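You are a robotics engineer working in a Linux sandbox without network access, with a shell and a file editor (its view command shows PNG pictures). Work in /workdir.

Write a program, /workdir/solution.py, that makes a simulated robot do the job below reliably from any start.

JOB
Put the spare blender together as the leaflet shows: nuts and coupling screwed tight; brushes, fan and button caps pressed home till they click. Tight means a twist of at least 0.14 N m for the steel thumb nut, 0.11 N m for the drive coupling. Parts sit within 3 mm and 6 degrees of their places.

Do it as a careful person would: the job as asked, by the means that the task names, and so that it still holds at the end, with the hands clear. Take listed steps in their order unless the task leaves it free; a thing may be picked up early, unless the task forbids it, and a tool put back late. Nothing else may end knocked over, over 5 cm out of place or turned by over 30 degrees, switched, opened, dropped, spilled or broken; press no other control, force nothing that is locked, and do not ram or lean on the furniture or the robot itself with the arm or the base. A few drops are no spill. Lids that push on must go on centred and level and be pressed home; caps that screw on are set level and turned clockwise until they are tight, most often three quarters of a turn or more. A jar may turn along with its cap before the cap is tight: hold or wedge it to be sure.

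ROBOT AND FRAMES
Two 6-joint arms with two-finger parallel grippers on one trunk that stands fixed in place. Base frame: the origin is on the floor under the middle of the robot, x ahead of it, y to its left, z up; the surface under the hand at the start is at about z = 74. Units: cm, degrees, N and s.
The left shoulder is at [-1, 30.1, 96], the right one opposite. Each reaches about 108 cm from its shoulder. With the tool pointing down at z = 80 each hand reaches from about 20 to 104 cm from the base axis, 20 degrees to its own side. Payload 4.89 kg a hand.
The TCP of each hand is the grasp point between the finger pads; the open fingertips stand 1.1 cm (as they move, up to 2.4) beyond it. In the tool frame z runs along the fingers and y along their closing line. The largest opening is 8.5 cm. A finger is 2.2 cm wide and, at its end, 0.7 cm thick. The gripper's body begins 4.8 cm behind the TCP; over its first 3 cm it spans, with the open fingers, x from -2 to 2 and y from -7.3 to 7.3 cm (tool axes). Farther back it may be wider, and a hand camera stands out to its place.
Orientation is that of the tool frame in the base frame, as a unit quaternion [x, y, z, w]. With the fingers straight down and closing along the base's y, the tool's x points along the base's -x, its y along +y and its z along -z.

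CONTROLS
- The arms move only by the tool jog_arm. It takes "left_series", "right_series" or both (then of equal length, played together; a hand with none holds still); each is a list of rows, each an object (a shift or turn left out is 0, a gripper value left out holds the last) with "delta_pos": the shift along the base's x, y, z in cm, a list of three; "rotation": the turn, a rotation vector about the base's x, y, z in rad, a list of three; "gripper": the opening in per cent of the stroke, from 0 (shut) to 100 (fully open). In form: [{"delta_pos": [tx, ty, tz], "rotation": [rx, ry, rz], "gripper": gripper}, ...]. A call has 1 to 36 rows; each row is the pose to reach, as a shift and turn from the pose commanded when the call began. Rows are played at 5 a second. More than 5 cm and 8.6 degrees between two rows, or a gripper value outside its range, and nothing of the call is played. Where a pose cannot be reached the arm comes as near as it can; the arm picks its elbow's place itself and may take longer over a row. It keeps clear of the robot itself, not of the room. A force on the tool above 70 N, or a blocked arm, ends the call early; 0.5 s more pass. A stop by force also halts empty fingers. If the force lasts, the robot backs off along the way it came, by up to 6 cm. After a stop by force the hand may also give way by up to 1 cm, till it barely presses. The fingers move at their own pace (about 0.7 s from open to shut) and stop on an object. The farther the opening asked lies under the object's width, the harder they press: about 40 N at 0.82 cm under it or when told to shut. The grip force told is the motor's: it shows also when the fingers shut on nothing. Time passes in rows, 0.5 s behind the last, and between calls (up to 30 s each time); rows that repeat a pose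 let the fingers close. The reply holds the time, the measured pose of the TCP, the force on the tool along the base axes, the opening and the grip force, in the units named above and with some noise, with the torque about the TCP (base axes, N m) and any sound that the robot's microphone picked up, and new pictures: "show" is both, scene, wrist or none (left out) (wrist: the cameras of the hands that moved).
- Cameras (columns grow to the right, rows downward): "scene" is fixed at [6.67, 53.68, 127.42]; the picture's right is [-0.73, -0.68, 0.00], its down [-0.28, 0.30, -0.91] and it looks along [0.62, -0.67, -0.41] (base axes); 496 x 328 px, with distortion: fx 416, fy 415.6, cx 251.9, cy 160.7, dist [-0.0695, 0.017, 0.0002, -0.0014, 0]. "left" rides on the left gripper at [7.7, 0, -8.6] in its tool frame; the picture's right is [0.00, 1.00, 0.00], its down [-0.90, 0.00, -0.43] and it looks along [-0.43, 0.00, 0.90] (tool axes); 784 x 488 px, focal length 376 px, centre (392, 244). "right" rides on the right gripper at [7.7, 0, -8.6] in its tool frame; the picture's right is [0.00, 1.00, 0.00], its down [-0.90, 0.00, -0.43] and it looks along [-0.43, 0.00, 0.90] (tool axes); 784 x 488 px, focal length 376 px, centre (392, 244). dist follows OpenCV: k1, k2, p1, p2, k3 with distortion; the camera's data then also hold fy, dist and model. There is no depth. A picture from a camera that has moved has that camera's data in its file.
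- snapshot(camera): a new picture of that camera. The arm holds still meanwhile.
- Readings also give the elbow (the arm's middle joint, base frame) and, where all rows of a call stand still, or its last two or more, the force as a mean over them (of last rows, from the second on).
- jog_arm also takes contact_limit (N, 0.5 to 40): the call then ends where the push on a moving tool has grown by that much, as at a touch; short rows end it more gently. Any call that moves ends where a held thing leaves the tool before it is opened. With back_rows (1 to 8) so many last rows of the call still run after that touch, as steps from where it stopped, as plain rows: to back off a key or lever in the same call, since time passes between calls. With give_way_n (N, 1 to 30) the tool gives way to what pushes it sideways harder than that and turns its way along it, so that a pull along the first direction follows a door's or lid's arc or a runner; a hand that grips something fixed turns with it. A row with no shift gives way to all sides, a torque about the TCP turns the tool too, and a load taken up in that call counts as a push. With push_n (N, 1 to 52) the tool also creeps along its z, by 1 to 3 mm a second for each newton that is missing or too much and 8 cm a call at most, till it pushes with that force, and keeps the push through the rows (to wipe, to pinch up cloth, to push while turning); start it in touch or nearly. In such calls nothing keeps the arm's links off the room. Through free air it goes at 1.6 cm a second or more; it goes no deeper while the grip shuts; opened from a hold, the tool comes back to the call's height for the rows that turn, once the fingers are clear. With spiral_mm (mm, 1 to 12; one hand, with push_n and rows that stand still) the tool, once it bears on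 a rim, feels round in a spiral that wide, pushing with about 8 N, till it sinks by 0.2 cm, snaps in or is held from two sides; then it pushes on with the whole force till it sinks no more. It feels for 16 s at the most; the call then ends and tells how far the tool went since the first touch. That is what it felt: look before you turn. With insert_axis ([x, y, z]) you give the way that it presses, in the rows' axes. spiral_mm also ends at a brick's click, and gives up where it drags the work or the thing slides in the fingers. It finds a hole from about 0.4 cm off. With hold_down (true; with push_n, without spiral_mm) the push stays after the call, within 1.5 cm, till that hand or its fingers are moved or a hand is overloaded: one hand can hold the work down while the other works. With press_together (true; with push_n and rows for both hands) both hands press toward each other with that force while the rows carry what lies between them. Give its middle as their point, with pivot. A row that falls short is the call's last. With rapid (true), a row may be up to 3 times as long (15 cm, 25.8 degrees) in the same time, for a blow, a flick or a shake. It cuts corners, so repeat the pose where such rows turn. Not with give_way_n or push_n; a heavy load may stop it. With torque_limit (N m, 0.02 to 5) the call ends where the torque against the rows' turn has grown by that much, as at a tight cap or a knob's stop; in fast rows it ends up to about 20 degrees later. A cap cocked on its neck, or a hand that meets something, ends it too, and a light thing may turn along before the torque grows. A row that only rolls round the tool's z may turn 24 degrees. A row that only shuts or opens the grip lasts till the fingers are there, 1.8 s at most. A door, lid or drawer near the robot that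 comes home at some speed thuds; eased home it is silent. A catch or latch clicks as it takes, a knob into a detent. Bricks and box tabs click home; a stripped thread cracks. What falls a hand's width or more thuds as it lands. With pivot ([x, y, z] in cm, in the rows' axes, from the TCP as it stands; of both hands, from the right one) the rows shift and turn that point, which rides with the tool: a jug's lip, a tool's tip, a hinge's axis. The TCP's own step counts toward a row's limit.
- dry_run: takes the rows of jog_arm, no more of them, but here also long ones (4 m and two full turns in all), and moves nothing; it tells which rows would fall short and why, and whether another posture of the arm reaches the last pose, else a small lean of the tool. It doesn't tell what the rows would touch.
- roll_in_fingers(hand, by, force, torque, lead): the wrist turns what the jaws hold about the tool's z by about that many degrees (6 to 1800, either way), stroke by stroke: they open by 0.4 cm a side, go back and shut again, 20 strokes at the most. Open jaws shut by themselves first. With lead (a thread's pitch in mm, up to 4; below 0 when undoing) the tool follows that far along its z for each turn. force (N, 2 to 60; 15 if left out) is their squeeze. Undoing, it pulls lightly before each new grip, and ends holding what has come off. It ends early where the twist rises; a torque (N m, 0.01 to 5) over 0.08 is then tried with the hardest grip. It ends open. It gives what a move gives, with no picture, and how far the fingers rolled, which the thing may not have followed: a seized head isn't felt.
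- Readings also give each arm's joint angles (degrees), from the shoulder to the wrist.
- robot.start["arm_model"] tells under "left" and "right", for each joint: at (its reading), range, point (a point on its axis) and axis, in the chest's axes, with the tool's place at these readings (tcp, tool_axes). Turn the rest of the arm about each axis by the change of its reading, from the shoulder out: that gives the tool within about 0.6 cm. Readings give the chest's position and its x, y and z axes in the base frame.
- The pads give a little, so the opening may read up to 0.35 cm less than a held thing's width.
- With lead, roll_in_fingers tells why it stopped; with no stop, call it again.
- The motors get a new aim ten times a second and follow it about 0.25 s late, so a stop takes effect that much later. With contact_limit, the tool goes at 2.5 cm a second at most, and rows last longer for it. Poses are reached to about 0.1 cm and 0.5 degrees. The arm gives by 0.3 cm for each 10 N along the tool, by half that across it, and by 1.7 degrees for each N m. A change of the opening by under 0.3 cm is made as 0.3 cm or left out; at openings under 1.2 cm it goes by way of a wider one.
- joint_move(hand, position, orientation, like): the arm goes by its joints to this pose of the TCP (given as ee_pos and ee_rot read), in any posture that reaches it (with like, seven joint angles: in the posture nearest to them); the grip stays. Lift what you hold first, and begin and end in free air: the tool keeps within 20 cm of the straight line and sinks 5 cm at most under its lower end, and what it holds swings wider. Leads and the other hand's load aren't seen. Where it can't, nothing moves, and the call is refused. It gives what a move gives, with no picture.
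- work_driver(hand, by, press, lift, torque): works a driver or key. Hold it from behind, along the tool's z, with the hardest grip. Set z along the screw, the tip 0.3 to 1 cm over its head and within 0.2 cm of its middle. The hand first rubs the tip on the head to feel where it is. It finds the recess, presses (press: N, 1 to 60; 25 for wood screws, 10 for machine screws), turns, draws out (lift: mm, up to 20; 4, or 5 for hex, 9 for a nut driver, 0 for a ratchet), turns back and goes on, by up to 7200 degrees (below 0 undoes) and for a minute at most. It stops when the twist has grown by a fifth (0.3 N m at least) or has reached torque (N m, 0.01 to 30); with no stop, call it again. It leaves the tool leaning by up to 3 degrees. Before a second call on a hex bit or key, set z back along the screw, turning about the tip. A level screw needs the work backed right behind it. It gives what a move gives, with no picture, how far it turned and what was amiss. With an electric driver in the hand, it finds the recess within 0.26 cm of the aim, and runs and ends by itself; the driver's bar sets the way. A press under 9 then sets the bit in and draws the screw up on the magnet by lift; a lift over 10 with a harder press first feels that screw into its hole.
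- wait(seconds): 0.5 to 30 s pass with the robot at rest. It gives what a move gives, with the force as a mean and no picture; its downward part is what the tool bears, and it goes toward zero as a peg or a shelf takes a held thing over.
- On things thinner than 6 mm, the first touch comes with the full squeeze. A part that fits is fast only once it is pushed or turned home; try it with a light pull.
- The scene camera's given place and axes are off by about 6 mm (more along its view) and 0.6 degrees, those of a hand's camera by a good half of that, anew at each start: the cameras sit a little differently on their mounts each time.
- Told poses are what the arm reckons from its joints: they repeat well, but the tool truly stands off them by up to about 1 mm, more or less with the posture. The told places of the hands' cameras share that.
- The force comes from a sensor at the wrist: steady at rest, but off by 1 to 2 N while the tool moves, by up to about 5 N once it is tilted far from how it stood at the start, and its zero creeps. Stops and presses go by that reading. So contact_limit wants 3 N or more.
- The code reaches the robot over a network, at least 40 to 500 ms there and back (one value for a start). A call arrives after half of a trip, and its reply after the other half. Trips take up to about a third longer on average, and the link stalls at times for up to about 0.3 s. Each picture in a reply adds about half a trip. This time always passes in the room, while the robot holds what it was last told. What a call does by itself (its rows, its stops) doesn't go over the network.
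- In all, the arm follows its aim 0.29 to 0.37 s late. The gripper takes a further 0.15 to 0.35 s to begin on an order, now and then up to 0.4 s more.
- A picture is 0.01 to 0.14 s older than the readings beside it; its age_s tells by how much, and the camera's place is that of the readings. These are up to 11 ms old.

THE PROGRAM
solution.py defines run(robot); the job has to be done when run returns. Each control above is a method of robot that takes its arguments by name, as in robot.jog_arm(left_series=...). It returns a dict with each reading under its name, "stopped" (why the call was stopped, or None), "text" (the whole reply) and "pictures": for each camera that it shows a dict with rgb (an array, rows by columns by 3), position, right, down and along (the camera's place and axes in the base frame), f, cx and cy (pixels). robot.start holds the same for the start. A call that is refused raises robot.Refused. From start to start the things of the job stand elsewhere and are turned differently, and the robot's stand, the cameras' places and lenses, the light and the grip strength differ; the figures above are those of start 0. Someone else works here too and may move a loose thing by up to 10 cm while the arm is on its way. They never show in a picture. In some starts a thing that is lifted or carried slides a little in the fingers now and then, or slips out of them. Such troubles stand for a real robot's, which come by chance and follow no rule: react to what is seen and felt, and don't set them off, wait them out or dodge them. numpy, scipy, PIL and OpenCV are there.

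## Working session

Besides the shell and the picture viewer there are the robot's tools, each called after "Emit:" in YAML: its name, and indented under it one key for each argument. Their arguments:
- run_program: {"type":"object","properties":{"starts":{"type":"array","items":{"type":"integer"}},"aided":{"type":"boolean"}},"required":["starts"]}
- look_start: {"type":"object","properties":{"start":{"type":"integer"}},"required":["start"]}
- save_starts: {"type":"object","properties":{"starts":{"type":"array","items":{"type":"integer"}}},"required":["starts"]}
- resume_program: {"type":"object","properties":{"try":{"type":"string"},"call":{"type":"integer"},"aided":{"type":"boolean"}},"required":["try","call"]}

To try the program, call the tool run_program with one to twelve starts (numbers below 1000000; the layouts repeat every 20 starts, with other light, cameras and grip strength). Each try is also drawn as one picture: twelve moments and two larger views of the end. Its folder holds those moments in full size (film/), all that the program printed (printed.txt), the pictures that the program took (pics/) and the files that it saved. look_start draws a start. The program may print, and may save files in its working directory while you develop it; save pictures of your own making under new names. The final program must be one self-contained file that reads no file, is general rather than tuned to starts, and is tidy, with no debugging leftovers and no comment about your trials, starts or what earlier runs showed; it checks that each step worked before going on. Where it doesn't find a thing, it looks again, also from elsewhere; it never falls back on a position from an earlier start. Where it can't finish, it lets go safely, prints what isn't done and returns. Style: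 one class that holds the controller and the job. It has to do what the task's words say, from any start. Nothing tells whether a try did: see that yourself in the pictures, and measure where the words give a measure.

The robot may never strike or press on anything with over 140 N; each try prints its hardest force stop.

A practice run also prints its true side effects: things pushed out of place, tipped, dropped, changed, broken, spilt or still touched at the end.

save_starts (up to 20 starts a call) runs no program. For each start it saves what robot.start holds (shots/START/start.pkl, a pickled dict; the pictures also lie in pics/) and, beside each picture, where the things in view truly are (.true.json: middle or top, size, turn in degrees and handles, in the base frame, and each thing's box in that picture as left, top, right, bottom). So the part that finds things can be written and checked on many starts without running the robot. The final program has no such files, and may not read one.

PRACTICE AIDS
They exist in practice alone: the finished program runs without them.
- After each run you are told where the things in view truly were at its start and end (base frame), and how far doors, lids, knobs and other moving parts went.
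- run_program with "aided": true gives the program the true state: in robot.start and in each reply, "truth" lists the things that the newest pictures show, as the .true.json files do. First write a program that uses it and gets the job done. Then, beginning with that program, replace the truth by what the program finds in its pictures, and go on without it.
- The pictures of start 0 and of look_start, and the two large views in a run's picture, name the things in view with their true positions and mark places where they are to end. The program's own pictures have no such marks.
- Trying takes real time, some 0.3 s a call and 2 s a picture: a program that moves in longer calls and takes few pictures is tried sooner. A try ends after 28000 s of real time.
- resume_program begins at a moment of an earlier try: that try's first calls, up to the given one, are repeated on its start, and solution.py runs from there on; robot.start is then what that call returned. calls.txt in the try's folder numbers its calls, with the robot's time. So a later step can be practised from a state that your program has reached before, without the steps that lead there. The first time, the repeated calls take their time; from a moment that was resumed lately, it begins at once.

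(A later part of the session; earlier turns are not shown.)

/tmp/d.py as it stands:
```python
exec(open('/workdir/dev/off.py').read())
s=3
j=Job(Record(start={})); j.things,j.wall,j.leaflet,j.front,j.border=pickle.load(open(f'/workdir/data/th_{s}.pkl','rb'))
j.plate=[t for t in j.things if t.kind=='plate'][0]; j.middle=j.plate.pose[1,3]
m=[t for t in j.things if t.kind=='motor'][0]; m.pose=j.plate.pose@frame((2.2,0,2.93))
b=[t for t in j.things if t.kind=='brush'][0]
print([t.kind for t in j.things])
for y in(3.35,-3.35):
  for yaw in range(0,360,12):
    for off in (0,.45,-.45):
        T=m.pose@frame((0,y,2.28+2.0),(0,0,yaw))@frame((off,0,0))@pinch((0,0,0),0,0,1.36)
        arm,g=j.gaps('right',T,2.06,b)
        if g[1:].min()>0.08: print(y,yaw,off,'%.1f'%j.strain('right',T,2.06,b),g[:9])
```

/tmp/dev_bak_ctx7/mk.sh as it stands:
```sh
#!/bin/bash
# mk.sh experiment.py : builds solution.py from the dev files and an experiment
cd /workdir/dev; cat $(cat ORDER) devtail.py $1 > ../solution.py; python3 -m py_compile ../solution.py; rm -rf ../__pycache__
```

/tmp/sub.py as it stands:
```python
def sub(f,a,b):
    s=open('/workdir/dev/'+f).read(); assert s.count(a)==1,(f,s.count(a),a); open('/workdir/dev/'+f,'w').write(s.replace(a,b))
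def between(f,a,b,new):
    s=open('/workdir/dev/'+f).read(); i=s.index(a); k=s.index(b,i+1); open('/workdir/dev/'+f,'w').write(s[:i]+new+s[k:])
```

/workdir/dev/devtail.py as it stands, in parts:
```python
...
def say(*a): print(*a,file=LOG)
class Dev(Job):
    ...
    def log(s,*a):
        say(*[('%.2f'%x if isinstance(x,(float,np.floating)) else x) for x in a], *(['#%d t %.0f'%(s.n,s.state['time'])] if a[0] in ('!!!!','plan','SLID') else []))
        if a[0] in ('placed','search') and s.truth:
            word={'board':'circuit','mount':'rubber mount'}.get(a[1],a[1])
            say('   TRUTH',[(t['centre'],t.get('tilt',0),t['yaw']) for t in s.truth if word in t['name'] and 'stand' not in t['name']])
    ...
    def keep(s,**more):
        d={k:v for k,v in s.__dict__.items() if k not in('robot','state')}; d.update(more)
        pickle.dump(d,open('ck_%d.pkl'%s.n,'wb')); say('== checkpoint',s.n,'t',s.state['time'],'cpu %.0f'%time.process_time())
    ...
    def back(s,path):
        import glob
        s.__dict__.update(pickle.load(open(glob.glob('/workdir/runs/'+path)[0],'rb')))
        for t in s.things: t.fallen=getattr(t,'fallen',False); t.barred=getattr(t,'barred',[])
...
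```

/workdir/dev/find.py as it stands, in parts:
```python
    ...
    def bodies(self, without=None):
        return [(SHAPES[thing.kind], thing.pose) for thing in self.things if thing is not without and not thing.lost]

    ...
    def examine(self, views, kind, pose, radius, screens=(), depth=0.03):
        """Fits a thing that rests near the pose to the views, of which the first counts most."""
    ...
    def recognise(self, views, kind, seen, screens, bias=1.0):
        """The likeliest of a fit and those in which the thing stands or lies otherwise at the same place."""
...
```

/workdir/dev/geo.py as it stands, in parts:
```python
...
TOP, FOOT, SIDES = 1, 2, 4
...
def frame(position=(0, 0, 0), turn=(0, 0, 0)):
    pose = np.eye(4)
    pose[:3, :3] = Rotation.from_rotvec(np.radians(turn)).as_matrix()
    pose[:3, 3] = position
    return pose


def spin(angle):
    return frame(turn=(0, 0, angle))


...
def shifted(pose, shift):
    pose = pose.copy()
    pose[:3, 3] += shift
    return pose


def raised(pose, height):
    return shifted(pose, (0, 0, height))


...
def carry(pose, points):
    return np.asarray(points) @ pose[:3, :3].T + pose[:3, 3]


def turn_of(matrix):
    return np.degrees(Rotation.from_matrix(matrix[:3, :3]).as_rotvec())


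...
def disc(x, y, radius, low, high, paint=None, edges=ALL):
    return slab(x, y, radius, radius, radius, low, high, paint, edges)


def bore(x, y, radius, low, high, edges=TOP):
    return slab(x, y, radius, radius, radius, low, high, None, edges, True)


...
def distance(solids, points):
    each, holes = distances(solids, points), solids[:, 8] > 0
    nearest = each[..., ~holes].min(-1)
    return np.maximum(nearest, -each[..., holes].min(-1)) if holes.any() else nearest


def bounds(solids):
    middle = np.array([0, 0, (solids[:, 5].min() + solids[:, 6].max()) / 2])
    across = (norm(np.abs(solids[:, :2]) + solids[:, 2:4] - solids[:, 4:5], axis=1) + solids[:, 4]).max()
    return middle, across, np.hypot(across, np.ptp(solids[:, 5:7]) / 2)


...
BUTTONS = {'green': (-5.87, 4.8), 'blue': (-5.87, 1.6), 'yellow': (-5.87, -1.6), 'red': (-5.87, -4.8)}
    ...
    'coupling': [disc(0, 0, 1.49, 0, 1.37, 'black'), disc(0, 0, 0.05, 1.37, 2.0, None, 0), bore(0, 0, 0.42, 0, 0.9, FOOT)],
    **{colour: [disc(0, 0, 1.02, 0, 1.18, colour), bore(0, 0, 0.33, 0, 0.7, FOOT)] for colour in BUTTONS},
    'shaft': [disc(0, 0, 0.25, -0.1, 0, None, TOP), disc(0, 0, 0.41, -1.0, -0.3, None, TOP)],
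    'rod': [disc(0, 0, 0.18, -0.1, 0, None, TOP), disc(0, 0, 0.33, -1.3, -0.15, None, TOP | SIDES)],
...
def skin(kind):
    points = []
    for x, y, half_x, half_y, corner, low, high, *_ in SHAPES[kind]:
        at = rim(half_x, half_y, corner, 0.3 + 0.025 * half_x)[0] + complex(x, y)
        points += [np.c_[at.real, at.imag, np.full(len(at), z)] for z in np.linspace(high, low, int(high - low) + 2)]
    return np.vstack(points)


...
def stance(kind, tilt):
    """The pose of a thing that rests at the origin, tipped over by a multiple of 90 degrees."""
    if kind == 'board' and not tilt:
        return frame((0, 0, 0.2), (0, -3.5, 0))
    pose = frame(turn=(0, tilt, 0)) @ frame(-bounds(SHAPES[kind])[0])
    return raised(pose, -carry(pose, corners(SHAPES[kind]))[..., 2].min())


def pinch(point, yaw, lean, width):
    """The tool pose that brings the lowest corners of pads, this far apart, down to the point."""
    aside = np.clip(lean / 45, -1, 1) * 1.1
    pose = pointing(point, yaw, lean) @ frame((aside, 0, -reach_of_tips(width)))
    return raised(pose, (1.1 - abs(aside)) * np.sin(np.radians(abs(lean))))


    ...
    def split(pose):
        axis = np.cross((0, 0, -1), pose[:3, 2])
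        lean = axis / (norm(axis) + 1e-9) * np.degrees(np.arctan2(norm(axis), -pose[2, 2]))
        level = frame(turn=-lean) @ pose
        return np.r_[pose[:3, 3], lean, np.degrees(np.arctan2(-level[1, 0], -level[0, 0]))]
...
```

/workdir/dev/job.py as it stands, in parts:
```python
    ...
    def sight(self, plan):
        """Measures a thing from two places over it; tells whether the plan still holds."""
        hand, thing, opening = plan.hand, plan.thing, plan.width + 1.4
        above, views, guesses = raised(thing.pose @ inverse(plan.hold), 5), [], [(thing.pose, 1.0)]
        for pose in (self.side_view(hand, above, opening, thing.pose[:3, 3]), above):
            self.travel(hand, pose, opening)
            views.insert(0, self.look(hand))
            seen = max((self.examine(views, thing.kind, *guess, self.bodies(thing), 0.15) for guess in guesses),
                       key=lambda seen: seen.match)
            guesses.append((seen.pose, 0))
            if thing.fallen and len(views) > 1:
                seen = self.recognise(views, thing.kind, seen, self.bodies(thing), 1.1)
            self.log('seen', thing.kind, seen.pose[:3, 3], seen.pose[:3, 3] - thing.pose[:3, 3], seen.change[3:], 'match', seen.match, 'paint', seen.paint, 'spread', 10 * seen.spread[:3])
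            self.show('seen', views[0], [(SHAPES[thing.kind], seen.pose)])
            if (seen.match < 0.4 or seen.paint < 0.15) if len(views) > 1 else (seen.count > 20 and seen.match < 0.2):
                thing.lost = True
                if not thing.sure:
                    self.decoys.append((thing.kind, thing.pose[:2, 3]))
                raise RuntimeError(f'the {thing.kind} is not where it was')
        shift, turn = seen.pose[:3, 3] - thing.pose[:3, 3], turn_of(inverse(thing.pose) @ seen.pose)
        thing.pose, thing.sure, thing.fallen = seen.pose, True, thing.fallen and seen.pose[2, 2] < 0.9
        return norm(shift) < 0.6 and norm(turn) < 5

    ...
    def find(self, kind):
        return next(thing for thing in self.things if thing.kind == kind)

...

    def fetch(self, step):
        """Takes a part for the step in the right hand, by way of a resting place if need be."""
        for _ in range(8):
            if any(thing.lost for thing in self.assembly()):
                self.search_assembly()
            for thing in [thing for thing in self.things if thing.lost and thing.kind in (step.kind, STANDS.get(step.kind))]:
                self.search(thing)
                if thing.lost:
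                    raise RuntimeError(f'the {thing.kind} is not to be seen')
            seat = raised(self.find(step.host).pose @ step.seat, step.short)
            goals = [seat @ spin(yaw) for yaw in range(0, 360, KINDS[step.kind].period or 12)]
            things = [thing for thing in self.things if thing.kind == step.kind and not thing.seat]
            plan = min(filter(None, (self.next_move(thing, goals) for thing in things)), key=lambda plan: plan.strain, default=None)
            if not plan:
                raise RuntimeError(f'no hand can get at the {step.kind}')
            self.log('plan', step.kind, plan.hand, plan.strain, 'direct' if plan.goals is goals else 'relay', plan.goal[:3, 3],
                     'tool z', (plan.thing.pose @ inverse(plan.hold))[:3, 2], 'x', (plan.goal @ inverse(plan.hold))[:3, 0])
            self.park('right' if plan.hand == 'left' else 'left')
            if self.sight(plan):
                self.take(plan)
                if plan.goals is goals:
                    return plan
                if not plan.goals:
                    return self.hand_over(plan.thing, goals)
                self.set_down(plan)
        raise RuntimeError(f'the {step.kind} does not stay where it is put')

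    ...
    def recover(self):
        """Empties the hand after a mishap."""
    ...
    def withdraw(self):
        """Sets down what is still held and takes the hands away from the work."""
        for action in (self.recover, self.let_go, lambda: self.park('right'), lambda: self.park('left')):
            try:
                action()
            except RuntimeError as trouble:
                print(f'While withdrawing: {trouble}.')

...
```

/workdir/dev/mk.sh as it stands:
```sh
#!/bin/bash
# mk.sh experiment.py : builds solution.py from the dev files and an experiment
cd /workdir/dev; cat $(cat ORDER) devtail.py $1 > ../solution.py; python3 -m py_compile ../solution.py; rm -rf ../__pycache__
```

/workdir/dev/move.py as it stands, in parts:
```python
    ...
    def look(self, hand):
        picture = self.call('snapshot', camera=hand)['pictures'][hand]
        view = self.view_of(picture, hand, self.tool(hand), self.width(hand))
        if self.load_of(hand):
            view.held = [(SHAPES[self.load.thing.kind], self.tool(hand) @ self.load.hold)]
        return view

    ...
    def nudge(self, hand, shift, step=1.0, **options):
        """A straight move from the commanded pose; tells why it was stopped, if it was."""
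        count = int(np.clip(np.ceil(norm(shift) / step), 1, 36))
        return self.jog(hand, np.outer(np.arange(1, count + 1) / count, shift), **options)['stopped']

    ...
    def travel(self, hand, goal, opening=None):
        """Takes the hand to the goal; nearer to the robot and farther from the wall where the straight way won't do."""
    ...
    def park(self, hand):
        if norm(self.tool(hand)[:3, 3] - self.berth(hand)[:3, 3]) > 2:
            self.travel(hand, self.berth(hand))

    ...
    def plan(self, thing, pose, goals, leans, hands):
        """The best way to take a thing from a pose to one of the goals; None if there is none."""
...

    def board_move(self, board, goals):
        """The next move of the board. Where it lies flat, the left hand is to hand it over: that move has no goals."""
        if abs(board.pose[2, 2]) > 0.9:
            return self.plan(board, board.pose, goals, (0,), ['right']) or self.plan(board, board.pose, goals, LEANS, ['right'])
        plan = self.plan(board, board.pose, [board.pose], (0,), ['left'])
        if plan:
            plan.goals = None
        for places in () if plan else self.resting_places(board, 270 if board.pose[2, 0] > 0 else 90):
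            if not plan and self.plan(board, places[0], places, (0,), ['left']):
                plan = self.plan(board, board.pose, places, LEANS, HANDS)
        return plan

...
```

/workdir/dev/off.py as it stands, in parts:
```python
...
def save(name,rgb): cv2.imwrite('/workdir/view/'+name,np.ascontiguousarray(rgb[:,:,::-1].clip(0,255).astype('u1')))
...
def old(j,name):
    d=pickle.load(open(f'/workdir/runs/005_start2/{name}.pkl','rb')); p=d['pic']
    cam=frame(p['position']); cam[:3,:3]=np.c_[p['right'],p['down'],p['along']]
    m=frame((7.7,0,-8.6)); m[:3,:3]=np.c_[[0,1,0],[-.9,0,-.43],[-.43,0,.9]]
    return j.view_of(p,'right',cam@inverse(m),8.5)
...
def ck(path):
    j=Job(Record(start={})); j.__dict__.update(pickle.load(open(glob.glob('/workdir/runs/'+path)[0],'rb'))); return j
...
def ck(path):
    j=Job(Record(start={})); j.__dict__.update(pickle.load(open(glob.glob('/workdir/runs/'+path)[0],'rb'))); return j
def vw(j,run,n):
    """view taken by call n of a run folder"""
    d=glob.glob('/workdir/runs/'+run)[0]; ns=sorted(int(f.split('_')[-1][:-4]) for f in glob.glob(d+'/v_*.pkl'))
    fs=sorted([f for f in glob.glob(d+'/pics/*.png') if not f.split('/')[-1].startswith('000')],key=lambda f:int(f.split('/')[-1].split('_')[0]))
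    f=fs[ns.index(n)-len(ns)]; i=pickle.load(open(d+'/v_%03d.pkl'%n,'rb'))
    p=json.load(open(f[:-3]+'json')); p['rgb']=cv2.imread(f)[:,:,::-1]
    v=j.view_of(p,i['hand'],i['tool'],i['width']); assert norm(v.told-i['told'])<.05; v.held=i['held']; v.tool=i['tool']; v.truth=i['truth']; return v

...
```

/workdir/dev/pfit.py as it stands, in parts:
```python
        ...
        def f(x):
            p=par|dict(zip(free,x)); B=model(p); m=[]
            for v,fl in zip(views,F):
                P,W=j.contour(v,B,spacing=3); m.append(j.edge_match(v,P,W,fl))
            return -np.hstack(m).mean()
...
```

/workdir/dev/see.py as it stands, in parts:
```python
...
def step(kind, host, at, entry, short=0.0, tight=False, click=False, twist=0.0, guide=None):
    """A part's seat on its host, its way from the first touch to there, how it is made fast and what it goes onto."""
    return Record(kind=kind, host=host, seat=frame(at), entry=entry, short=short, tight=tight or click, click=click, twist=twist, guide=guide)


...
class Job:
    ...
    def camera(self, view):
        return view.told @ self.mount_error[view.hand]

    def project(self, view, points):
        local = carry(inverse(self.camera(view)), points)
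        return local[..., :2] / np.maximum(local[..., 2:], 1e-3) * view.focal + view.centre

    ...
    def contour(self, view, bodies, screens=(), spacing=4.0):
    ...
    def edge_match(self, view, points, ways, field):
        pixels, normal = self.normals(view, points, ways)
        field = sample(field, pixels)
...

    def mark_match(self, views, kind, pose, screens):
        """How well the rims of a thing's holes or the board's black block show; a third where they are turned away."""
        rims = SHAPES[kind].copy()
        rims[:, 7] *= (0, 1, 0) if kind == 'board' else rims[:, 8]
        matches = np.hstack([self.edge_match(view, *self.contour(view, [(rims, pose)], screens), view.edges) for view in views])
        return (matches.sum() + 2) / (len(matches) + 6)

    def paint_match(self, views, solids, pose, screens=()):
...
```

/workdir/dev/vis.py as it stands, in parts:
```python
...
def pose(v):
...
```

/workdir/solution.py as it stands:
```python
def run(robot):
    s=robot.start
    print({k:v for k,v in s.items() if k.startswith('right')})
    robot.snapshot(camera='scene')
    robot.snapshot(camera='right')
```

```bash
cd /workdir; sed -n 69,123p runs/028_start44/log.txt | cut -c1-260; echo; sed -n 86,121p runs/028_start45/log.txt | cut -c1-260;  sed -n 202,222p runs/028_start45/log.txt | cut -c1-260
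```

```text
== checkpoint 104 t 166.6 cpu 25
stances red [(0.75, 0.6, 0.72, 0, 20), (0.73, 0.54, 0.68, 0, 16), (0.73, 0.55, 0.73, 0, -159), (0.73, 0.54, 0.68, 0, 17), (0.65, 0.63, 0.58, 1, 105), (0.61, 0.4, 0.63, 0, 1)]
stances red [(0.62, 0.54, 0.56, 1, 136), (0.84, 0.65, 0.74, 0, -159), (0.83, 0.64, 0.73, 0, -157), (0.83, 0.61, 0.73, 0, -162), (0.78, 0.62, 0.73, 0, 21), (0.78, 0.61, 0.74, 0, 22)]
stances red [(0.52, 0.46, 0.58, -1, -32), (0.83, 0.63, 0.74, 0, -159), (0.83, 0.62, 0.73, 0, -161), (0.83, 0.62, 0.74, 0, -160), (0.73, 0.52, 0.7, 0, 15), (0.73, 0.58, 0.74, 0, 20)]
search red False None [(0.75, array([ 55.25, -44.53,  75.02]), 0), (0.84, array([ 55.26, -44.47,  75.06]), 0), (0.83, array([ 55.27, -44.48,  75.01]), 0)]
   TRUTH []
search red False plate []
   TRUTH []
plan red right 45.67 relay [ 42.41 -37.75  75.02] tool z [ 0.09 -0.24 -0.97] x [-0.   -0.99  0.16] #112 t 178
seen red [ 55.76 -44.32  75.14] [-0.06 -0.06  0.08] [-0.   0.   1.8] match 0.74 paint 0.60 spread [0.61 0.12 1.05]
stances red [(0.81, 0.65, 0.62, 0, -155), (0.81, 0.65, 0.62, 0, -155), (0.81, 0.65, 0.62, 0, -155), (0.68, 0.6, 0.58, 0, 16), (0.66, 0.64, 0.59, 0, -164), (0.56, 0.48, 0.51, 1, -15)]
seen red [ 55.92 -44.25  74.98] [ 0.11  0.02 -0.08] [ 0.   -0.    0.42] match 0.65 paint 0.62 spread [0.1  0.13 0.27]
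   grip #119 p [0.   0.   0.02] F [-0.4  0.3  0.9] T [0.03, -0.06, 0.02] w 1.32 g 46.5
held 1 red [-0.06 -0.    0.01] [ 0.  0. -0.] match 0.74 14
held 4 red [-0.01 -0.   -0.04] [0. 0. 0.] match 0.73 14
   lifted #121 p [-0.01  0.01  2.54] F [-0.4  0.8  0.6] T [-0.07, -0.03, 0.01] w 1.32 g 45.0
   #123 jog_arm stopped in row 8: touch
   down #123 p [-0.02  0.01 -0.09] F [0.2 0.3 1.5] T [0.0, -0.01, 0.02] w 1.28 g 45.8
plan red right 7.15 relay [ 43.   -37.75  74.  ] tool z [-0.71 -0.   -0.71] x [-0.35  0.61 -0.71] #125 t 212
seen red [ 42.21 -37.5   75.08] [-0.2   0.25  0.06] [-0.    0.    3.55] match 0.72 paint 0.79 spread [0.13 0.26 1.35]
stances red [(0.7, 0.65, 0.76, 0, 2), (0.84, 0.65, 0.76, 0, 177), (0.82, 0.66, 0.76, 0, -177), (0.7, 0.65, 0.76, 0, -1), (0.7, 0.66, 0.76, 0, 2), (0.67, 0.59, 0.73, 0, 6)]
seen red [ 43.41 -37.49  75.14] [1.   0.26 0.12] [-0.   -0.01 13.04] match 0.65 paint 0.76 spread [0.11 0.13 0.59]
plan red right 45.43 relay [ 42.41 -37.75  75.02] tool z [-0.01 -0.26 -0.97] x [-0.    0.99 -0.16] #129 t 221
seen red [ 43.37 -37.5   75.25] [-0.04 -0.01  0.11] [ 0.   -0.   -0.92] match 0.61 paint 0.70 spread [0.35 0.21 1.37]
stances red [(0.73, 0.65, 0.7, 0, 179), (0.83, 0.65, 0.7, 0, 0), (0.79, 0.59, 0.68, 0, -3), (0.78, 0.58, 0.67, 0, 175), (0.72, 0.64, 0.7, 0, 179), (0.68, 0.52, 0.58, 0, 5)]
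seen red [ 43.34 -37.57  75.36] [-0.07 -0.08  0.22] [-0.   -0.   11.06] match 0.58 paint 0.67 spread [0.1  0.16 0.54]
   grip #143 p [-0.09  0.02 -0.04] F [-0.2  0.3  0.9] T [0.03, -0.03, 0.02] w 1.32 g 45.4
held 1 red [0.02 0.   0.01] [-0.  0.  0.] match 0.73 15
held 4 red [-0.   -0.    0.01] [-0.  0.  0.] match 0.73 15
   lifted #145 p [0.07 0.   2.5 ] F [-0.6  0.7  0.7] T [-0.05, -0.07, 0.05] w 1.32 g 45.5
   #147 jog_arm stopped in row 8: touch
   down #147 p [-0.03 -0.04  0.24] F [-0.9  0.6  1.5] T [-0.03, -0.13, 0.05] w 1.32 g 45.0
   #148 jog_arm stopped in row 3: touch
   down #148 p [-0.02 -0.04  0.24] F [-0.2  0.6  2.3] T [-0.05, -0.06, 0.03] w 1.32 g 45.2
plan red right 7.15 relay [ 43.   -37.75  74.  ] tool z [-0.71 -0.   -0.71] x [-0.35  0.61 -0.71] #150 t 261
seen red [ 42.72 -37.58  75.08] [0.31 0.17 0.06] [ 0.   -0.   -4.06] match 0.67 paint 0.83 spread [0.12 0.3  1.4 ]
stances red [(0.74, 0.69, 0.77, 0, -2), (0.93, 0.73, 0.76, 0, 179), (0.92, 0.72, 0.76, 0, 177), (0.91, 0.69, 0.77, 0, 175), (0.75, 0.72, 0.76, 0, 0), (0.74, 0.69, 0.77, 0, -2)]
seen red [ 43.88 -37.62  75.27] [1.47 0.13 0.25] [  0.    -0.   -16.91] match 0.73 paint 0.76 spread [0.11 0.16 0.67]
plan red right 45.43 relay [ 42.41 -37.75  75.02] tool z [-0.   -0.26 -0.97] x [-0.    0.99 -0.16] #154 t 275
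seen red [ 43.73 -37.64  75.4 ] [-0.15 -0.02  0.13] [-0.    0.01  2.35] match 0.66 paint 0.80 spread [0.28 0.19 1.31]
stances red [(0.71, 0.65, 0.8, 0, -178), (0.87, 0.64, 0.78, 0, 174), (0.85, 0.64, 0.79, 0, 177), (0.77, 0.63, 0.78, 0, -4), (0.77, 0.62, 0.79, 0, -2), (0.76, 0.62, 0.79, 0, 3)]
seen red [ 43.87 -37.72  75.34] [-0.01 -0.1   0.07] [-0.   -0.01 10.56] match 0.64 paint 0.78 spread [0.1  0.17 0.6 ]
   grip #171 p [ 0.07 -0.04  0.01] F [-1.4  1.2  1.5] T [-0.11, -0.22, 0.08] w 1.32 g 45.3
held 1 red [ 0.11 -0.    0.03] [-0.  0.  0.] match 0.71 12
held 4 red [-0.01 -0.    0.02] [ 0. -0. -0.] match 0.72 12
   lifted #173 p [-0.1  -0.05  2.51] F [-0.4  0.3  0.7] T [0.01, -0.05, 0.03] w 1.32 g 45.4
   #175 jog_arm stopped in row 8: touch
   down #175 p [0.   0.06 0.24] F [0.3 0.1 1.7] T [0.04, 0.03, 0.03] w 1.32 g 45.2
   #176 jog_arm stopped in row 3: touch
   down #176 p [0.   0.07 0.24] F [0.4 0.3 2.1] T [0.0, 0.01, 0.01] w 1.32 g 44.3
plan red right 7.15 relay [ 43.   -37.75  74.  ] tool z [-0.71 -0.   -0.71] x [-0.35  0.61 -0.71] #178 t 319
seen red [ 42.15 -37.44  74.99] [-0.26  0.31 -0.03] [ 0.    0.01 -0.59] match 0.69 paint 0.77 spread [0.12 0.28 1.34]
stances red [(0.69, 0.66, 0.75, 0, 0), (0.82, 0.69, 0.75, 0, 179), (0.82, 0.68, 0.75, 0, 179), (0.69, 0.68, 0.75, 0, 0), (0.69, 0.67, 0.75, 0, 0), (0.64, 0.4, 0.6, 0, -169)]
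seen red [ 43.31 -37.47  74.86] [ 0.9   0.28 -0.16] [ 0.    0.02 15.22] match 0.69 paint 0.75 spread [0.1  0.14 0.61]
!!!! no hand can get at the red #182 t 332

plan red right 45.09 relay [ 37.41 -21.5   75.02] tool z [-0. -0. -1.] x [ 0. -1.  0.] #123 t 213
seen red [ 43.22 -21.44  75.05] [-0.01 -0.02  0.03] [ 0.    0.   -0.54] match 0.66 paint 0.73 spread [0.46 0.18 1.13]
stances red [(0.71, 0.64, 0.76, 0, 177), (0.77, 0.61, 0.76, 0, -178), (0.72, 0.6, 0.76, 0, -3), (0.71, 0.64, 0.76, 0, 175), (0.69, 0.58, 0.76, 0, 179), (0.68, 0.59, 0.75, 0, -2)]
seen red [ 43.38 -21.44  74.89] [ 0.15 -0.02 -0.13] [  0.    -0.01 -14.91] match 0.61 paint 0.76 spread [0.1  0.15 0.34]
   grip #136 p [-0.02 -0.04 -0.04] F [0.1 0.6 0.5] T [-0.08, 0.02, 0.0] w 1.31 g 44.7
held 1 red [ 0.  0. -0.] [-0.  0.  0.] match 0.74 13
held 4 red [-0.    0.   -0.11] [-0.  0.  0.] match 0.76 13
   lifted #138 p [-0.02 -0.01  2.53] F [ 0.1 -0.2 -0.7] T [0.02, 0.01, -0.02] w 1.31 g 44.8
   #140 jog_arm stopped in row 8: touch
   down #140 p [ 0.03  0.03 -0.13] F [0.  0.1 0.6] T [-0.02, -0.02, -0.01] w 1.29 g 44.5
plan red right 6.94 relay [ 38.  -21.5  74. ] tool z [-0.71  0.   -0.71] x [-0.57  0.42 -0.71] #142 t 255
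seen red [ 37.14 -21.56  74.95] [-0.27 -0.06 -0.07] [ 0.    0.01 -1.49] match 0.71 paint 0.74 spread [0.12 0.25 1.31]
stances red [(0.73, 0.7, 0.76, 0, -1), (0.89, 0.72, 0.75, 0, 178), (0.89, 0.72, 0.76, 0, 178), (0.84, 0.67, 0.76, 0, -175), (0.73, 0.69, 0.76, 0, -2), (0.73, 0.7, 0.76, 0, 0)]
seen red [ 38.31 -21.56  74.99] [ 0.9  -0.06 -0.03] [ 0.    0.01 14.49] match 0.72 paint 0.75 spread [0.1  0.13 0.65]
plan red right 45.09 relay [ 37.41 -21.5   75.02] tool z [ 0.  0. -1.] x [ 0.  1. -0.] #146 t 265
seen red [ 38.46 -21.58  75.04] [ 0.15 -0.02  0.05] [-0.   -0.   -1.33] match 0.57 paint 0.53 spread [0.5  0.23 1.18]
stances red [(0.61, 0.66, 0.6, 0, -177), (0.86, 0.74, 0.6, 0, 2), (0.66, 0.49, 0.51, 0, 4), (0.61, 0.66, 0.6, 0, -177), (0.61, 0.66, 0.6, 0, -175), (0.49, 0.29, 0.52, 0, -59)]
seen red [ 37.14 -21.53  74.91] [-1.17  0.03 -0.08] [ 0.   -0.01 -1.53] match 0.74 paint 0.60 spread [0.07 0.14 0.32]
plan red right 45.03 relay [ 37.41 -21.5   75.02] tool z [ 0.  0. -1.] x [-1. -0.  0.] #150 t 279
seen red [ 37.23 -21.52  74.94] [0.09 0.01 0.03] [-0.   -0.01 -3.05] match 0.70 paint 0.66 spread [0.22 0.5  1.22]
stances red [(0.88, 0.71, 0.65, 0, 0), (0.88, 0.71, 0.65, 0, 0), (0.88, 0.7, 0.65, 0, 0), (0.87, 0.69, 0.65, 0, 0), (0.72, 0.69, 0.65, 0, 179), (0.71, 0.67, 0.65, 0, -179)]
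seen red [ 37.23 -21.54  74.93] [ 0.09 -0.01  0.02] [-0.   -0.02 15.64] match 0.71 paint 0.65 spread [0.13 0.09 0.32]
   grip #169 p [-0.04  0.03 -0.01] F [ 0.1 -0.2 -0.3] T [0.03, 0.02, -0.01] w 2.07 g 40.6
held 1 red [-0.01 -0.   -0.  ] [-0.   -0.01  0.  ] match 0.56 52
held 4 red [ 0.  0. -0.] [ 0.   -0.01  0.  ] match 0.56 52
   lifted #171 p [0.02 0.01 2.53] F [0.  0.1 0. ] T [-0.02, 0.01, -0.02] w 2.07 g 41.1
   down #173 p [-0.07  0.01 -0.09] F [-0.9 -0.3  5.3] T [-0.03, 0.03, 0.0] w 2.07 g 40.2
plan red right 6.94 relay [ 38.  -21.5  74. ] tool z [-0.71  0.   -0.71] x [-0.57  0.42 -0.71] #175 t 321
seen red [ 37.25 -21.5   74.95] [-0.16  0.   -0.07] [ 0.    0.01 -1.01] match 0.76 paint 0.74 spread [0.11 0.25 1.3 ]
stances red [(0.74, 0.75, 0.77, 0, 0), (0.9, 0.75, 0.76, 0, 179), (0.9, 0.75, 0.77, 0, 179), (0.89, 0.75, 0.76, 0, 178), (0.74, 0.75, 0.77, 0, 0), (0.74, 0.74, 0.76, 0, -1)]
seen red [ 38.41 -21.52  74.94] [ 1.   -0.02 -0.08] [ 0.    0.01 -0.78] match 0.75 paint 0.76 spread [0.09 0.11 0.6 ]
plan red right 45.09 relay [ 37.41 -21.5   75.02] tool z [ 0.  0. -1.] x [-0.  1.  0.] #179 t 333
seen red [ 38.44 -21.44  74.95] [0.03 0.08 0.01] [ 0.   -0.    1.89] match 0.55 paint 0.54 spread [0.57 0.26 1.2 ]
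stances red [(0.6, 0.65, 0.59, 0, -177), (0.85, 0.72, 0.59, 0, 2), (0.65, 0.48, 0.5, 0, 5), (0.6, 0.66, 0.6, 0, -175), (0.6, 0.66, 0.59, 0, -176), (0.49, 0.29, 0.51, 0, -59)]
seen red [ 37.23 -21.47  74.88] [-1.18  0.05 -0.07] [ 0.   -0.   -1.12] match 0.72 paint 0.59 spread [0.08 0.14 0.33]
!!!! no hand can get at the red #183 t 347
plan coupling right 50.91 relay [ 37.   -10.5   75.49] tool z [ 0.  0. -1.] x [ 0. -1.  0.] #244 t 486
seen coupling [ 52.56 -22.47  76.97] [-0.53 -0.16  0.02] [-0.   -0.   -2.81] match 0.39 paint 0.56 spread [0.26 0.31 1.31]
stances coupling [(0.6, 0.49, 0.6, 0, -1), (0.7, 0.51, 0.6, 0, 179), (0.55, 0.33, 0.55, 0, 167), (0.4, 0.22, 0.53, 0, -167), (0.37, 0.24, 0.41, 0, 0), (0.32, 0.13, 0.49, 0, 144)]
seen coupling [ 54.19 -21.31  76.97] [1.11 1.01 0.02] [0.   0.02 3.69] match 0.51 paint 0.60 spread [0.08 0.57 0.66]
plan coupling right 50.33 relay [ 37.   -10.5   75.49] tool z [-0. -0. -1.] x [-0. -1.  0.] #248 t 506
seen coupling [ 53.24 -22.19  76.97] [-0.95 -0.88 -0.01] [ 0.    0.   -1.69] match 0.39 paint 0.42 spread [0.48 0.55 1.21]
stances coupling [(0.5, 0.48, 0.65, 0, -178), (0.57, 0.52, 0.66, 0, 0), (0.54, 0.32, 0.6, 0, -15), (0.5, 0.49, 0.65, 0, -179), (0.38, 0.22, 0.52, 0, 36), (0.37, 0.24, 0.6, 0, 164)]
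seen coupling [ 52.75 -22.19  76.68] [-1.44 -0.88 -0.3 ] [ 0.   -0.01  0.31] match 0.52 paint 0.66 spread [0.12 0.34 0.5 ]
plan coupling right 47.67 relay [ 37.   -10.5   75.49] tool z [-0.  0. -1.] x [ 0. -1.  0.] #252 t 519
seen coupling [ 52.59 -21.85  76.66] [-0.16  0.34 -0.02] [ 0.   -0.01  0.25] match 0.37 paint 0.61 spread [0.28 0.58 1.31]
stances coupling [(0.68, 0.53, 0.63, 0, 1), (0.69, 0.6, 0.65, 0, 0), (0.56, 0.47, 0.61, 0, -171), (0.55, 0.55, 0.61, 0, 179), (0.54, 0.32, 0.56, 0, 163), (0.51, 0.31, 0.59, 0, -16)]
seen coupling [ 52.77 -21.01  75.89] [ 0.02  1.18 -0.78] [0.   0.   0.43] match 0.60 paint 0.65 spread [0.08 0.69 0.52]
plan coupling right 53.01 relay [ 37.   -10.5   75.49] tool z [-0.  0. -1.] x [-0. -1. -0.] #256 t 531
seen coupling [ 52.74 -20.97  75.87] [-0.04  0.04 -0.03] [ 0.   -0.01  0.87] match 0.58 paint 0.55 spread [0.28 0.71 1.3 ]
stances coupling [(0.67, 0.7, 0.6, 0, 0), (0.68, 0.74, 0.61, 0, -178), (0.66, 0.69, 0.6, 0, 1), (0.54, 0.42, 0.54, 0, -168), (0.48, 0.3, 0.51, 0, -15), (0.44, 0.28, 0.45, 0, 163)]
seen coupling [ 52.77 -19.96  75.7 ] [-0.01  1.05 -0.19] [ 0.   -0.01  0.34] match 0.70 paint 0.60 spread [0.07 0.62 0.47]
plan coupling right 53.39 relay [ 37.   -10.5   75.49] tool z [-0.    0.26 -0.97] x [-0.   -1.   -0.05] #260 t 540
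seen coupling [ 51.89 -19.    75.74] [-0.88  0.96  0.04] [ 0.   -0.    5.94] match 0.29 paint 0.57 spread [0.88 1.02 1.35]
stances coupling [(0.5, 0.51, 0.6, 0, 0), (0.59, 0.56, 0.63, 0, -173), (0.51, 0.62, 0.54, 0, -179), (0.49, 0.35, 0.47, 0, 13), (0.47, 0.3, 0.51, 0, -13), (0.41, 0.55, 0.57, 0, 0)]
seen coupling [ 54.14 -20.02  75.53] [ 1.38 -0.06 -0.17] [ 0.   -0.   -9.84] match 0.56 paint 0.63 spread [0.13 0.58 0.3 ]
!!!! no hand can get at the coupling #264 t 552
```

```bash
cd /workdir; cat > /tmp/a.py <<'E'
exec(open('/workdir/dev/off.py').read())
run='028_start45'; j=ck(run+'/ck_115.pkl')
ns=sorted(int(f.split('_')[-1][:-4]) for f in glob.glob('/workdir/runs/'+run+'/v_*.pkl')); print(ns)
tiles=[]
for n,p in [(125,(42.7,-21.4,75)),(127,(42.7,-21.4,75)),(144,(37.8,-21.5,75)),(146,(37.8,-21.5,75)),(148,(37.8,-21.5,75)),(150,(37.8,-21.5,75)),(152,(37.8,-21.5,75)),(154,(37.8,-21.5,75)),(177,(37.8,-21.5,75)),(179,(37.8,-21.5,75))]:
    v=vw(j,run,n); u=j.project(v,np.array(p)).astype(int); im=np.pad((v.mixed@UNMIX).clip(0,255),((60,60),(60,60),(0,0)))
    t=cv2.resize(im[u[1]+10:u[1]+110,u[0]+10:u[0]+110],None,fx=3,fy=3,interpolation=cv2.INTER_CUBIC); d=j.camera(v)[:3,3]-p
    cv2.putText(t,'%d %s'%(n,d.round(0)),(2,15),0,.5,(255,255,255),1); tiles.append(t)
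save('a.png',np.vstack([np.hstack(tiles[:5]),np.hstack(tiles[5:])]))
E
python3 /tmp/a.py
```

```text
[3, 5, 7, 9, 11, 13, 16, 18, 20, 22, 24, 26, 28, 30, 32, 34, 36, 38, 40, 42, 44, 46, 48, 50, 52, 63, 72, 74, 85, 87, 89, 91, 95, 102, 104, 108, 117, 119, 121, 123, 125, 127, 137, 144, 146, 148, 150, 152, 154, 170, 177, 179, 181, 183, 185, 187, 197, 206, 208, 215, 217, 219, 221, 225, 234, 236, 238, 240, 242, 244, 246, 248, 250, 252, 254, 256, 258, 260, 262, 264, 266, 268, 278, 287, 289, 291, 293, 295, 297, 311, 313, 319, 321, 336, 345, 347, 353, 355]
```

View /workdir/view/a.png

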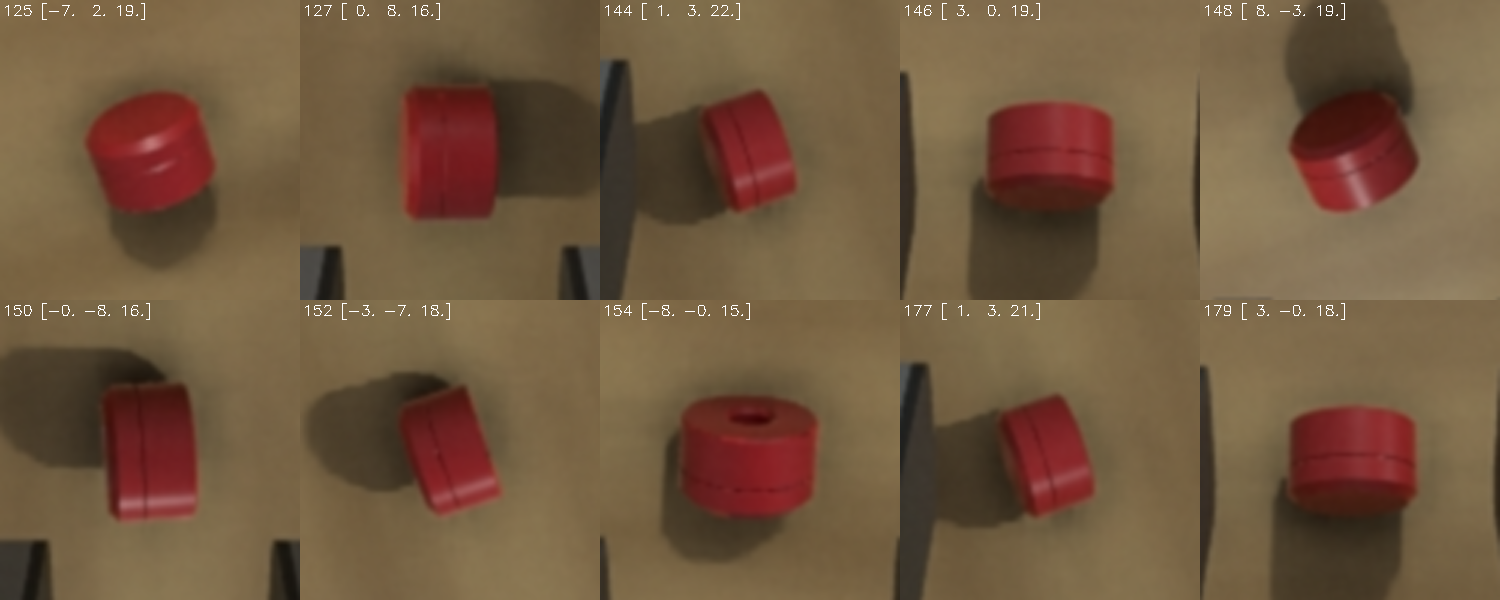

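```bash
cd /workdir; cat > /tmp/e.py <<'E'
exec(open('/tmp/sub.py').read())
sub('geo.py',"""    **{colour: [disc(0, 0, 1.02, 0, 1.18, colour), bore(0, 0, 0.33, 0, 0.7, FOOT)] for colour in BUTTONS},
""","""    **{colour: [disc(0, 0, 1.02, 0, 1.15, colour), disc(0, 0, 0.86, 1.15, 1.3, colour, TOP), bore(0, 0, 0.33, 0, 0.7, FOOT)]
       for colour in BUTTONS},
""")
sub('see.py',"""        matches = np.hstack([self.edge_match(view, *self.contour(view, [(rims, pose)], screens), view.edges) for view in views])
        return (matches.sum() + 2) / (len(matches) + 6)
""","""        matches = []
        for view in views:
            eye = carry(inverse(pose), self.camera(view)[:3, 3])
            if kind == 'board' or abs(eye[2]) > 0.28 * norm(eye):
                matches += list(self.edge_match(view, *self.contour(view, [(rims, pose)], screens), view.edges))
        return (sum(matches) + 2) / (len(matches) + 6)
""")
E
cp -r dev /tmp/dev_before_ctx9; python3 /tmp/e.py; cat > /tmp/a.py <<'E'
exec(open('/workdir/dev/off.py').read())
Job.log=lambda s,*a: print('   ',*a)
for run,c,cases in [('028_start45',115,[((127,125),(42.7,-21.4),180),((146,144),(37.8,-21.5),0),((150,148),(37.8,-21.5),0),((154,152),(37.8,-21.5),0),((179,177),(37.8,-21.5),0)]),
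   ('028_start44',104,[((116,114),(55.3,-44.5),200),((129,127),(42.8,-37.5),0),((133,131),(42.8,-37.5),0),((154,152),(43.3,-37.6),0),((158,156),(43.3,-37.6),0),((182,180),(42.8,-37.5),0)])]:
    j=ck(run+'/ck_%d.pkl'%c); t=j.find('red')
    for ns,p,h in cases:
        vs=[vw(j,run,n) for n in ns]
        seen=j.examine(vs,'red',frame((*p,74),(0,0,h))@stance('red',90),1,j.bodies(t),.15)
        r=j.recognise(vs,'red',seen,j.bodies(t),1.1); print(ns,h,'->',np.degrees(np.arctan2(r.pose[1,2],r.pose[0,2])).round(),r.pose[2,2].round(),carry(r.pose,(0,0,.65)))
E
python3 /tmp/a.py
```

```text
    stances red [(0.7, 0.59, 0.76, 0, 178), (0.72, 0.65, 0.76, 0, -179), (0.7, 0.61, 0.76, 0, 178), (0.69, 0.59, 0.73, 0, 174), (0.64, 0.62, 0.75, 0, -4), (0.63, 0.59, 0.76, 0, -1)]
(127, 125) 180 -> -180.0 -0.0 [ 42.71 -21.44  74.92]
    stances red [(0.74, 0.72, 0.74, 0, 0), (0.74, 0.73, 0.74, 0, -1), (0.74, 0.72, 0.74, 0, 0), (0.72, 0.67, 0.72, 0, 4), (0.72, 0.66, 0.74, 0, -175), (0.7, 0.68, 0.69, 0, 179)]
(146, 144) 0 -> -1.0 0.0 [ 37.82 -21.53  75.12]
    stances red [(0.71, 0.75, 0.6, 0, 2), (0.71, 0.75, 0.6, 0, 2), (0.58, 0.58, 0.59, 0, -177), (0.57, 0.53, 0.59, 0, -177), (0.54, 0.47, 0.51, 0, 3), (0.49, 0.34, 0.47, 1, -49)]
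(150, 148) 0 -> 2.0 0.0 [ 37.8  -21.52  74.96]
    stances red [(0.81, 0.7, 0.64, 0, 0), (0.82, 0.72, 0.64, 0, 0), (0.82, 0.72, 0.64, 0, 0), (0.81, 0.7, 0.64, 0, 1), (0.68, 0.57, 0.65, 0, 179), (0.66, 0.54, 0.64, 0, -178)]
(154, 152) 0 -> -1.0 0.0 [ 37.88 -21.55  74.96]
    stances red [(0.75, 0.76, 0.74, 0, 0), (0.75, 0.76, 0.74, 0, 0), (0.74, 0.74, 0.74, 0, -1), (0.72, 0.68, 0.73, 0, 3), (0.72, 0.68, 0.74, 0, -175), (0.72, 0.73, 0.7, 0, 178)]
(179, 177) 0 -> -1.0 0.0 [ 37.92 -21.51  75.04]
    stances red [(0.66, 0.63, 0.61, 0, -155), (0.66, 0.63, 0.61, 0, -155), (0.66, 0.63, 0.61, 0, -154), (0.65, 0.61, 0.59, 0, -163), (0.6, 0.63, 0.61, 0, 15), (0.6, 0.62, 0.6, 0, 17)]
(116, 114) 200 -> -155.0 0.0 [ 55.32 -44.51  75.  ]
    stances red [(0.7, 0.66, 0.7, 0, 1), (0.72, 0.68, 0.72, 0, 179), (0.71, 0.67, 0.72, 0, 179), (0.71, 0.68, 0.73, 0, -176), (0.71, 0.67, 0.73, 0, -2), (0.7, 0.66, 0.7, 0, 1)]
(129, 127) 0 -> -3.0 0.0 [ 42.86 -37.46  75.13]
    stances red [(0.69, 0.66, 0.67, 0, 1), (0.69, 0.66, 0.67, 0, 1), (0.69, 0.63, 0.67, 0, -3), (0.67, 0.58, 0.69, 0, -178), (0.66, 0.57, 0.66, 0, 175), (0.55, 0.5, 0.57, 0, 3)]
(133, 131) 0 -> 1.0 0.0 [ 42.77 -37.52  75.33]
    stances red [(0.69, 0.55, 0.76, 0, 0), (0.74, 0.7, 0.74, 0, 178), (0.73, 0.69, 0.74, 0, 179), (0.69, 0.59, 0.74, 0, 3), (0.69, 0.55, 0.76, 0, 0), (0.68, 0.55, 0.75, 0, 0)]
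(154, 152) 0 -> 4.0 0.0 [ 43.28 -37.61  75.06]
    stances red [(0.72, 0.63, 0.78, 0, 0), (0.73, 0.68, 0.76, 0, 178), (0.73, 0.67, 0.76, 0, 175), (0.72, 0.64, 0.78, 0, 2), (0.71, 0.63, 0.78, 0, -3), (0.57, 0.36, 0.76, 0, 162)]
(158, 156) 0 -> 2.0 -0.0 [ 43.24 -37.66  75.32]
    stances red [(0.72, 0.7, 0.73, 0, -1), (0.72, 0.71, 0.73, 0, -1), (0.72, 0.7, 0.73, 0, -1), (0.7, 0.67, 0.73, 0, -175), (0.7, 0.66, 0.72, 0, 174), (0.69, 0.68, 0.7, 0, 179)]
(182, 180) 0 -> -1.0 0.0 [ 42.83 -37.46  75.01]
```

```bash
cd /workdir; cat > /tmp/e.py <<'E'
exec(open('/tmp/sub.py').read())
sub('job.py',"""        shift, turn = seen.pose[:3, 3] - thing.pose[:3, 3], turn_of(inverse(thing.pose) @ seen.pose)
""","""        if thing.kind != 'board':
            seen.pose[2, 3] += max(0, TABLE - 0.04 - carry(seen.pose, skin(thing.kind))[:, 2].min())
        shift, turn = seen.pose[:3, 3] - thing.pose[:3, 3], turn_of(inverse(thing.pose) @ seen.pose)
""")
sub('move.py',"""    def board_move(self, board, goals):
""","""    def way_out(self, thing):
        \"\"\"The level shift that takes a thing farthest from its neighbours without running into them.\"\"\"
        points = carry(thing.pose, skin(thing.kind))
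        others = [(solids[solids[:, 8] == 0], inverse(pose)) for solids, pose in self.bodies(thing)]

        def merit(way):
            room = [min(distance(solids, carry(back, points + share * way)).min() for solids, back in others)
                    for share in (0.25, 0.5, 0.75, 1)]
            return min(room[-1], 4) + 5 * min(*room, 0.2) - 0.1 * norm((points.mean(0) + way - HANDOVER[:3, 3])[:2])

        return max((carry(spin(bearing), (length, 0, 0)) for bearing in range(0, 360, 15) for length in (3, 6)), key=merit)

    def board_move(self, board, goals):
""")
sub('job.py',"""    def fetch(self, step):
""","""    def drag(self, thing):
        \"\"\"Draws a thing that no grasp fits into the open, with the shut fingers on its top.\"\"\"
        way, top = self.way_out(thing), carry(thing.pose, bounds(SHAPES[thing.kind])[0])
        top[2] = carry(thing.pose, skin(thing.kind))[:, 2].max()
        touches = product(HANDS, (pinch(top, yaw, lean, 0) for yaw in range(0, 360, 20) for lean in LEANS[:5]))
        strain, hand, tool = min(((sum(self.strain(hand, shifted(tool, share * way), 0, thing) for share in (0, 0.5, 1)), hand, tool)
                                  for hand, tool in touches), key=lambda touch: touch[0])
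        self.log('plan drag', hand, strain, way, tool[:3, 2])
        if np.isinf(strain):
            raise RuntimeError(f'no hand can get at the {thing.kind}')
        self.park('right' if hand == 'left' else 'left')
        self.travel(hand, raised(tool, 2), 0)
        thing.lost = True
        if self.nudge(hand, (0, 0, -4), 0.25, contact_limit=4):
            self.rep(hand, 'touch', tool)
            self.nudge(hand, way, 0.3, push_n=4)
            self.rep(hand, 'dragged', tool)
        self.nudge(hand, (0, 0, 4))

    def fetch(self, step):
""")
sub('job.py',"""            if not plan:
                raise RuntimeError(f'no hand can get at the {step.kind}')
""","""            if not plan:
                self.drag(things[0])
                continue
""")
E
python3 /tmp/e.py; cat > /tmp/a.py <<'E'
exec(open('/workdir/dev/off.py').read())
Job.log=lambda s,*a: print('   ',*a)
j=ck('028_start41/ck_76.pkl'); t=j.find('board'); print(t.lost,t.pose)
print([(x.kind,x.pose[:3,3].round(1)) for x in j.things if norm(x.pose[:2,3]-t.pose[:2,3])<18])
t0=time.time(); print(j.way_out(t),time.time()-t0)
def stop(*a): raise SystemExit
j.park=stop
j.drag(t)
E
python3 /tmp/a.py
```

```text
False [[-0.22 -0.27 -0.94 78.13]
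 [-0.15  0.96 -0.24 -8.65]
 [ 0.96  0.09 -0.25 75.79]
 [ 0.    0.    0.    1.  ]]
[('plate', array([ 63.9, -17. ,  74. ])), ('block', array([63.6, -0.5, 74. ])), ('board', array([78.1, -8.7, 75.8])), ('holder', array([78.4, -6.7, 74. ])), ('fan', array([ 80.9, -23.8,  74. ])), ('mount', array([ 78.4, -14.4,  74. ])), ('capacitor', array([62.2, -7.2, 74. ]))]
[-3.   5.2  0. ] 0.3954751491546631
    plan drag right 1.3502791018254445 [-3.   5.2  0. ] [ 0.13  0.22 -0.97]
```

```bash
cd /workdir; cat > dev/x8.py <<'E'
def run(robot):
    j=Dev(robot); j.back(CK); st=STEPS[9] if KIND=='board' else step(KIND,'plate',(2.2,0,6),1)
    try:
        for attempt in range(6):
            try:
                j.recover(); plan=j.fetch(st); break
            except RuntimeError as e: j.log('!!!!',e)
        else: raise RuntimeError('gave up')
        say('NOTE OK',plan.thing.pose[:3,3]); j.look('right'); j.keep()
        j.recover(); j.look('right'); j.log('placed',KIND)
        j.withdraw()
    except Exception as e:
        say('NOTE FAIL',repr(e)); say(traceback.format_exc()); j.keep(); print('FAIL',repr(e))
CK='028_start41/ck_76.pkl'; KIND='board'
E
dev/mk.sh x8.py
```

```text
(no output)
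```

Emit:
resume_program:
  try: "028_start41"
  call: 76
  aided: true

```text
start 41: the program ran to its end; ended at 504 s after 153 calls; force stops 0; side effects: none; picture: runs/030_start41/film.png
truly, at the start (base frame, cm): rubber mount middle [48.2, -1.4, 74.7], turned 164.0 degrees; rubber mount middle [78.5, -14.4, 74.7], turned 56.0 degrees; rubber mount middle [54.5, 2.9, 74.7], turned -176.0 degrees; rubber mount middle [68.1, 16.7, 74.7], turned 54.0 degrees; blender motor middle [47.1, -22.5, 79.2], turned -53.0 degrees; circuit board middle [77.9, -7.0, 77.0], turned -63.0 degrees; capacitor middle [62.3, -7.2, 75.6], turned -107.0 degrees; blender housing middle [86.8, 10.3, 78.6], turned -70.0 degrees; blender deck middle [75.6, -38.1, 75.1], turned -89.0 degrees; shaft seal middle [50.4, -10.6, 74.4], turned 63.0 degrees; carbon brush middle [47.6, 2.8, 74.7], turned -83.0 degrees; carbon brush middle [61.9, -33.1, 74.7], turned 34.0 degrees; cooling fan middle [81.0, -23.8, 74.7], turned -110.0 degrees; steel thumb nut middle [55.0, -51.9, 75.0], turned 111.0 degrees; steel thumb nut middle [67.8, -27.5, 75.0], turned 176.0 degrees; drive coupling middle [50.0, -52.8, 75.0], turned 159.0 degrees
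truly, at the end (base frame, cm): rubber mount middle [48.2, -1.4, 74.7], turned 164.0 degrees; rubber mount middle [78.5, -14.4, 74.7], turned 56.0 degrees; rubber mount middle [54.5, 2.9, 74.7], turned -176.0 degrees; rubber mount middle [68.1, 16.7, 74.7], turned 54.0 degrees; blender motor middle [47.1, -22.5, 79.2], turned -53.0 degrees; circuit board middle [77.8, -6.9, 77.0], turned -68.0 degrees; capacitor middle [62.3, -7.2, 75.6], turned -107.0 degrees; blender housing middle [86.8, 10.3, 78.6], turned -70.0 degrees; blender deck middle [75.6, -38.1, 75.1], turned -89.0 degrees; shaft seal middle [50.4, -10.6, 74.4], turned 63.0 degrees; carbon brush middle [47.6, 2.8, 74.7], turned -83.0 degrees; carbon brush middle [61.9, -33.1, 74.7], turned 34.0 degrees; cooling fan middle [81.0, -23.8, 74.7], turned -110.0 degrees; steel thumb nut middle [55.0, -51.9, 75.0], turned 111.0 degrees; steel thumb nut middle [67.8, -27.5, 75.0], turned 176.0 degrees; drive coupling middle [50.0, -52.8, 75.0], turned 159.0 degrees
```

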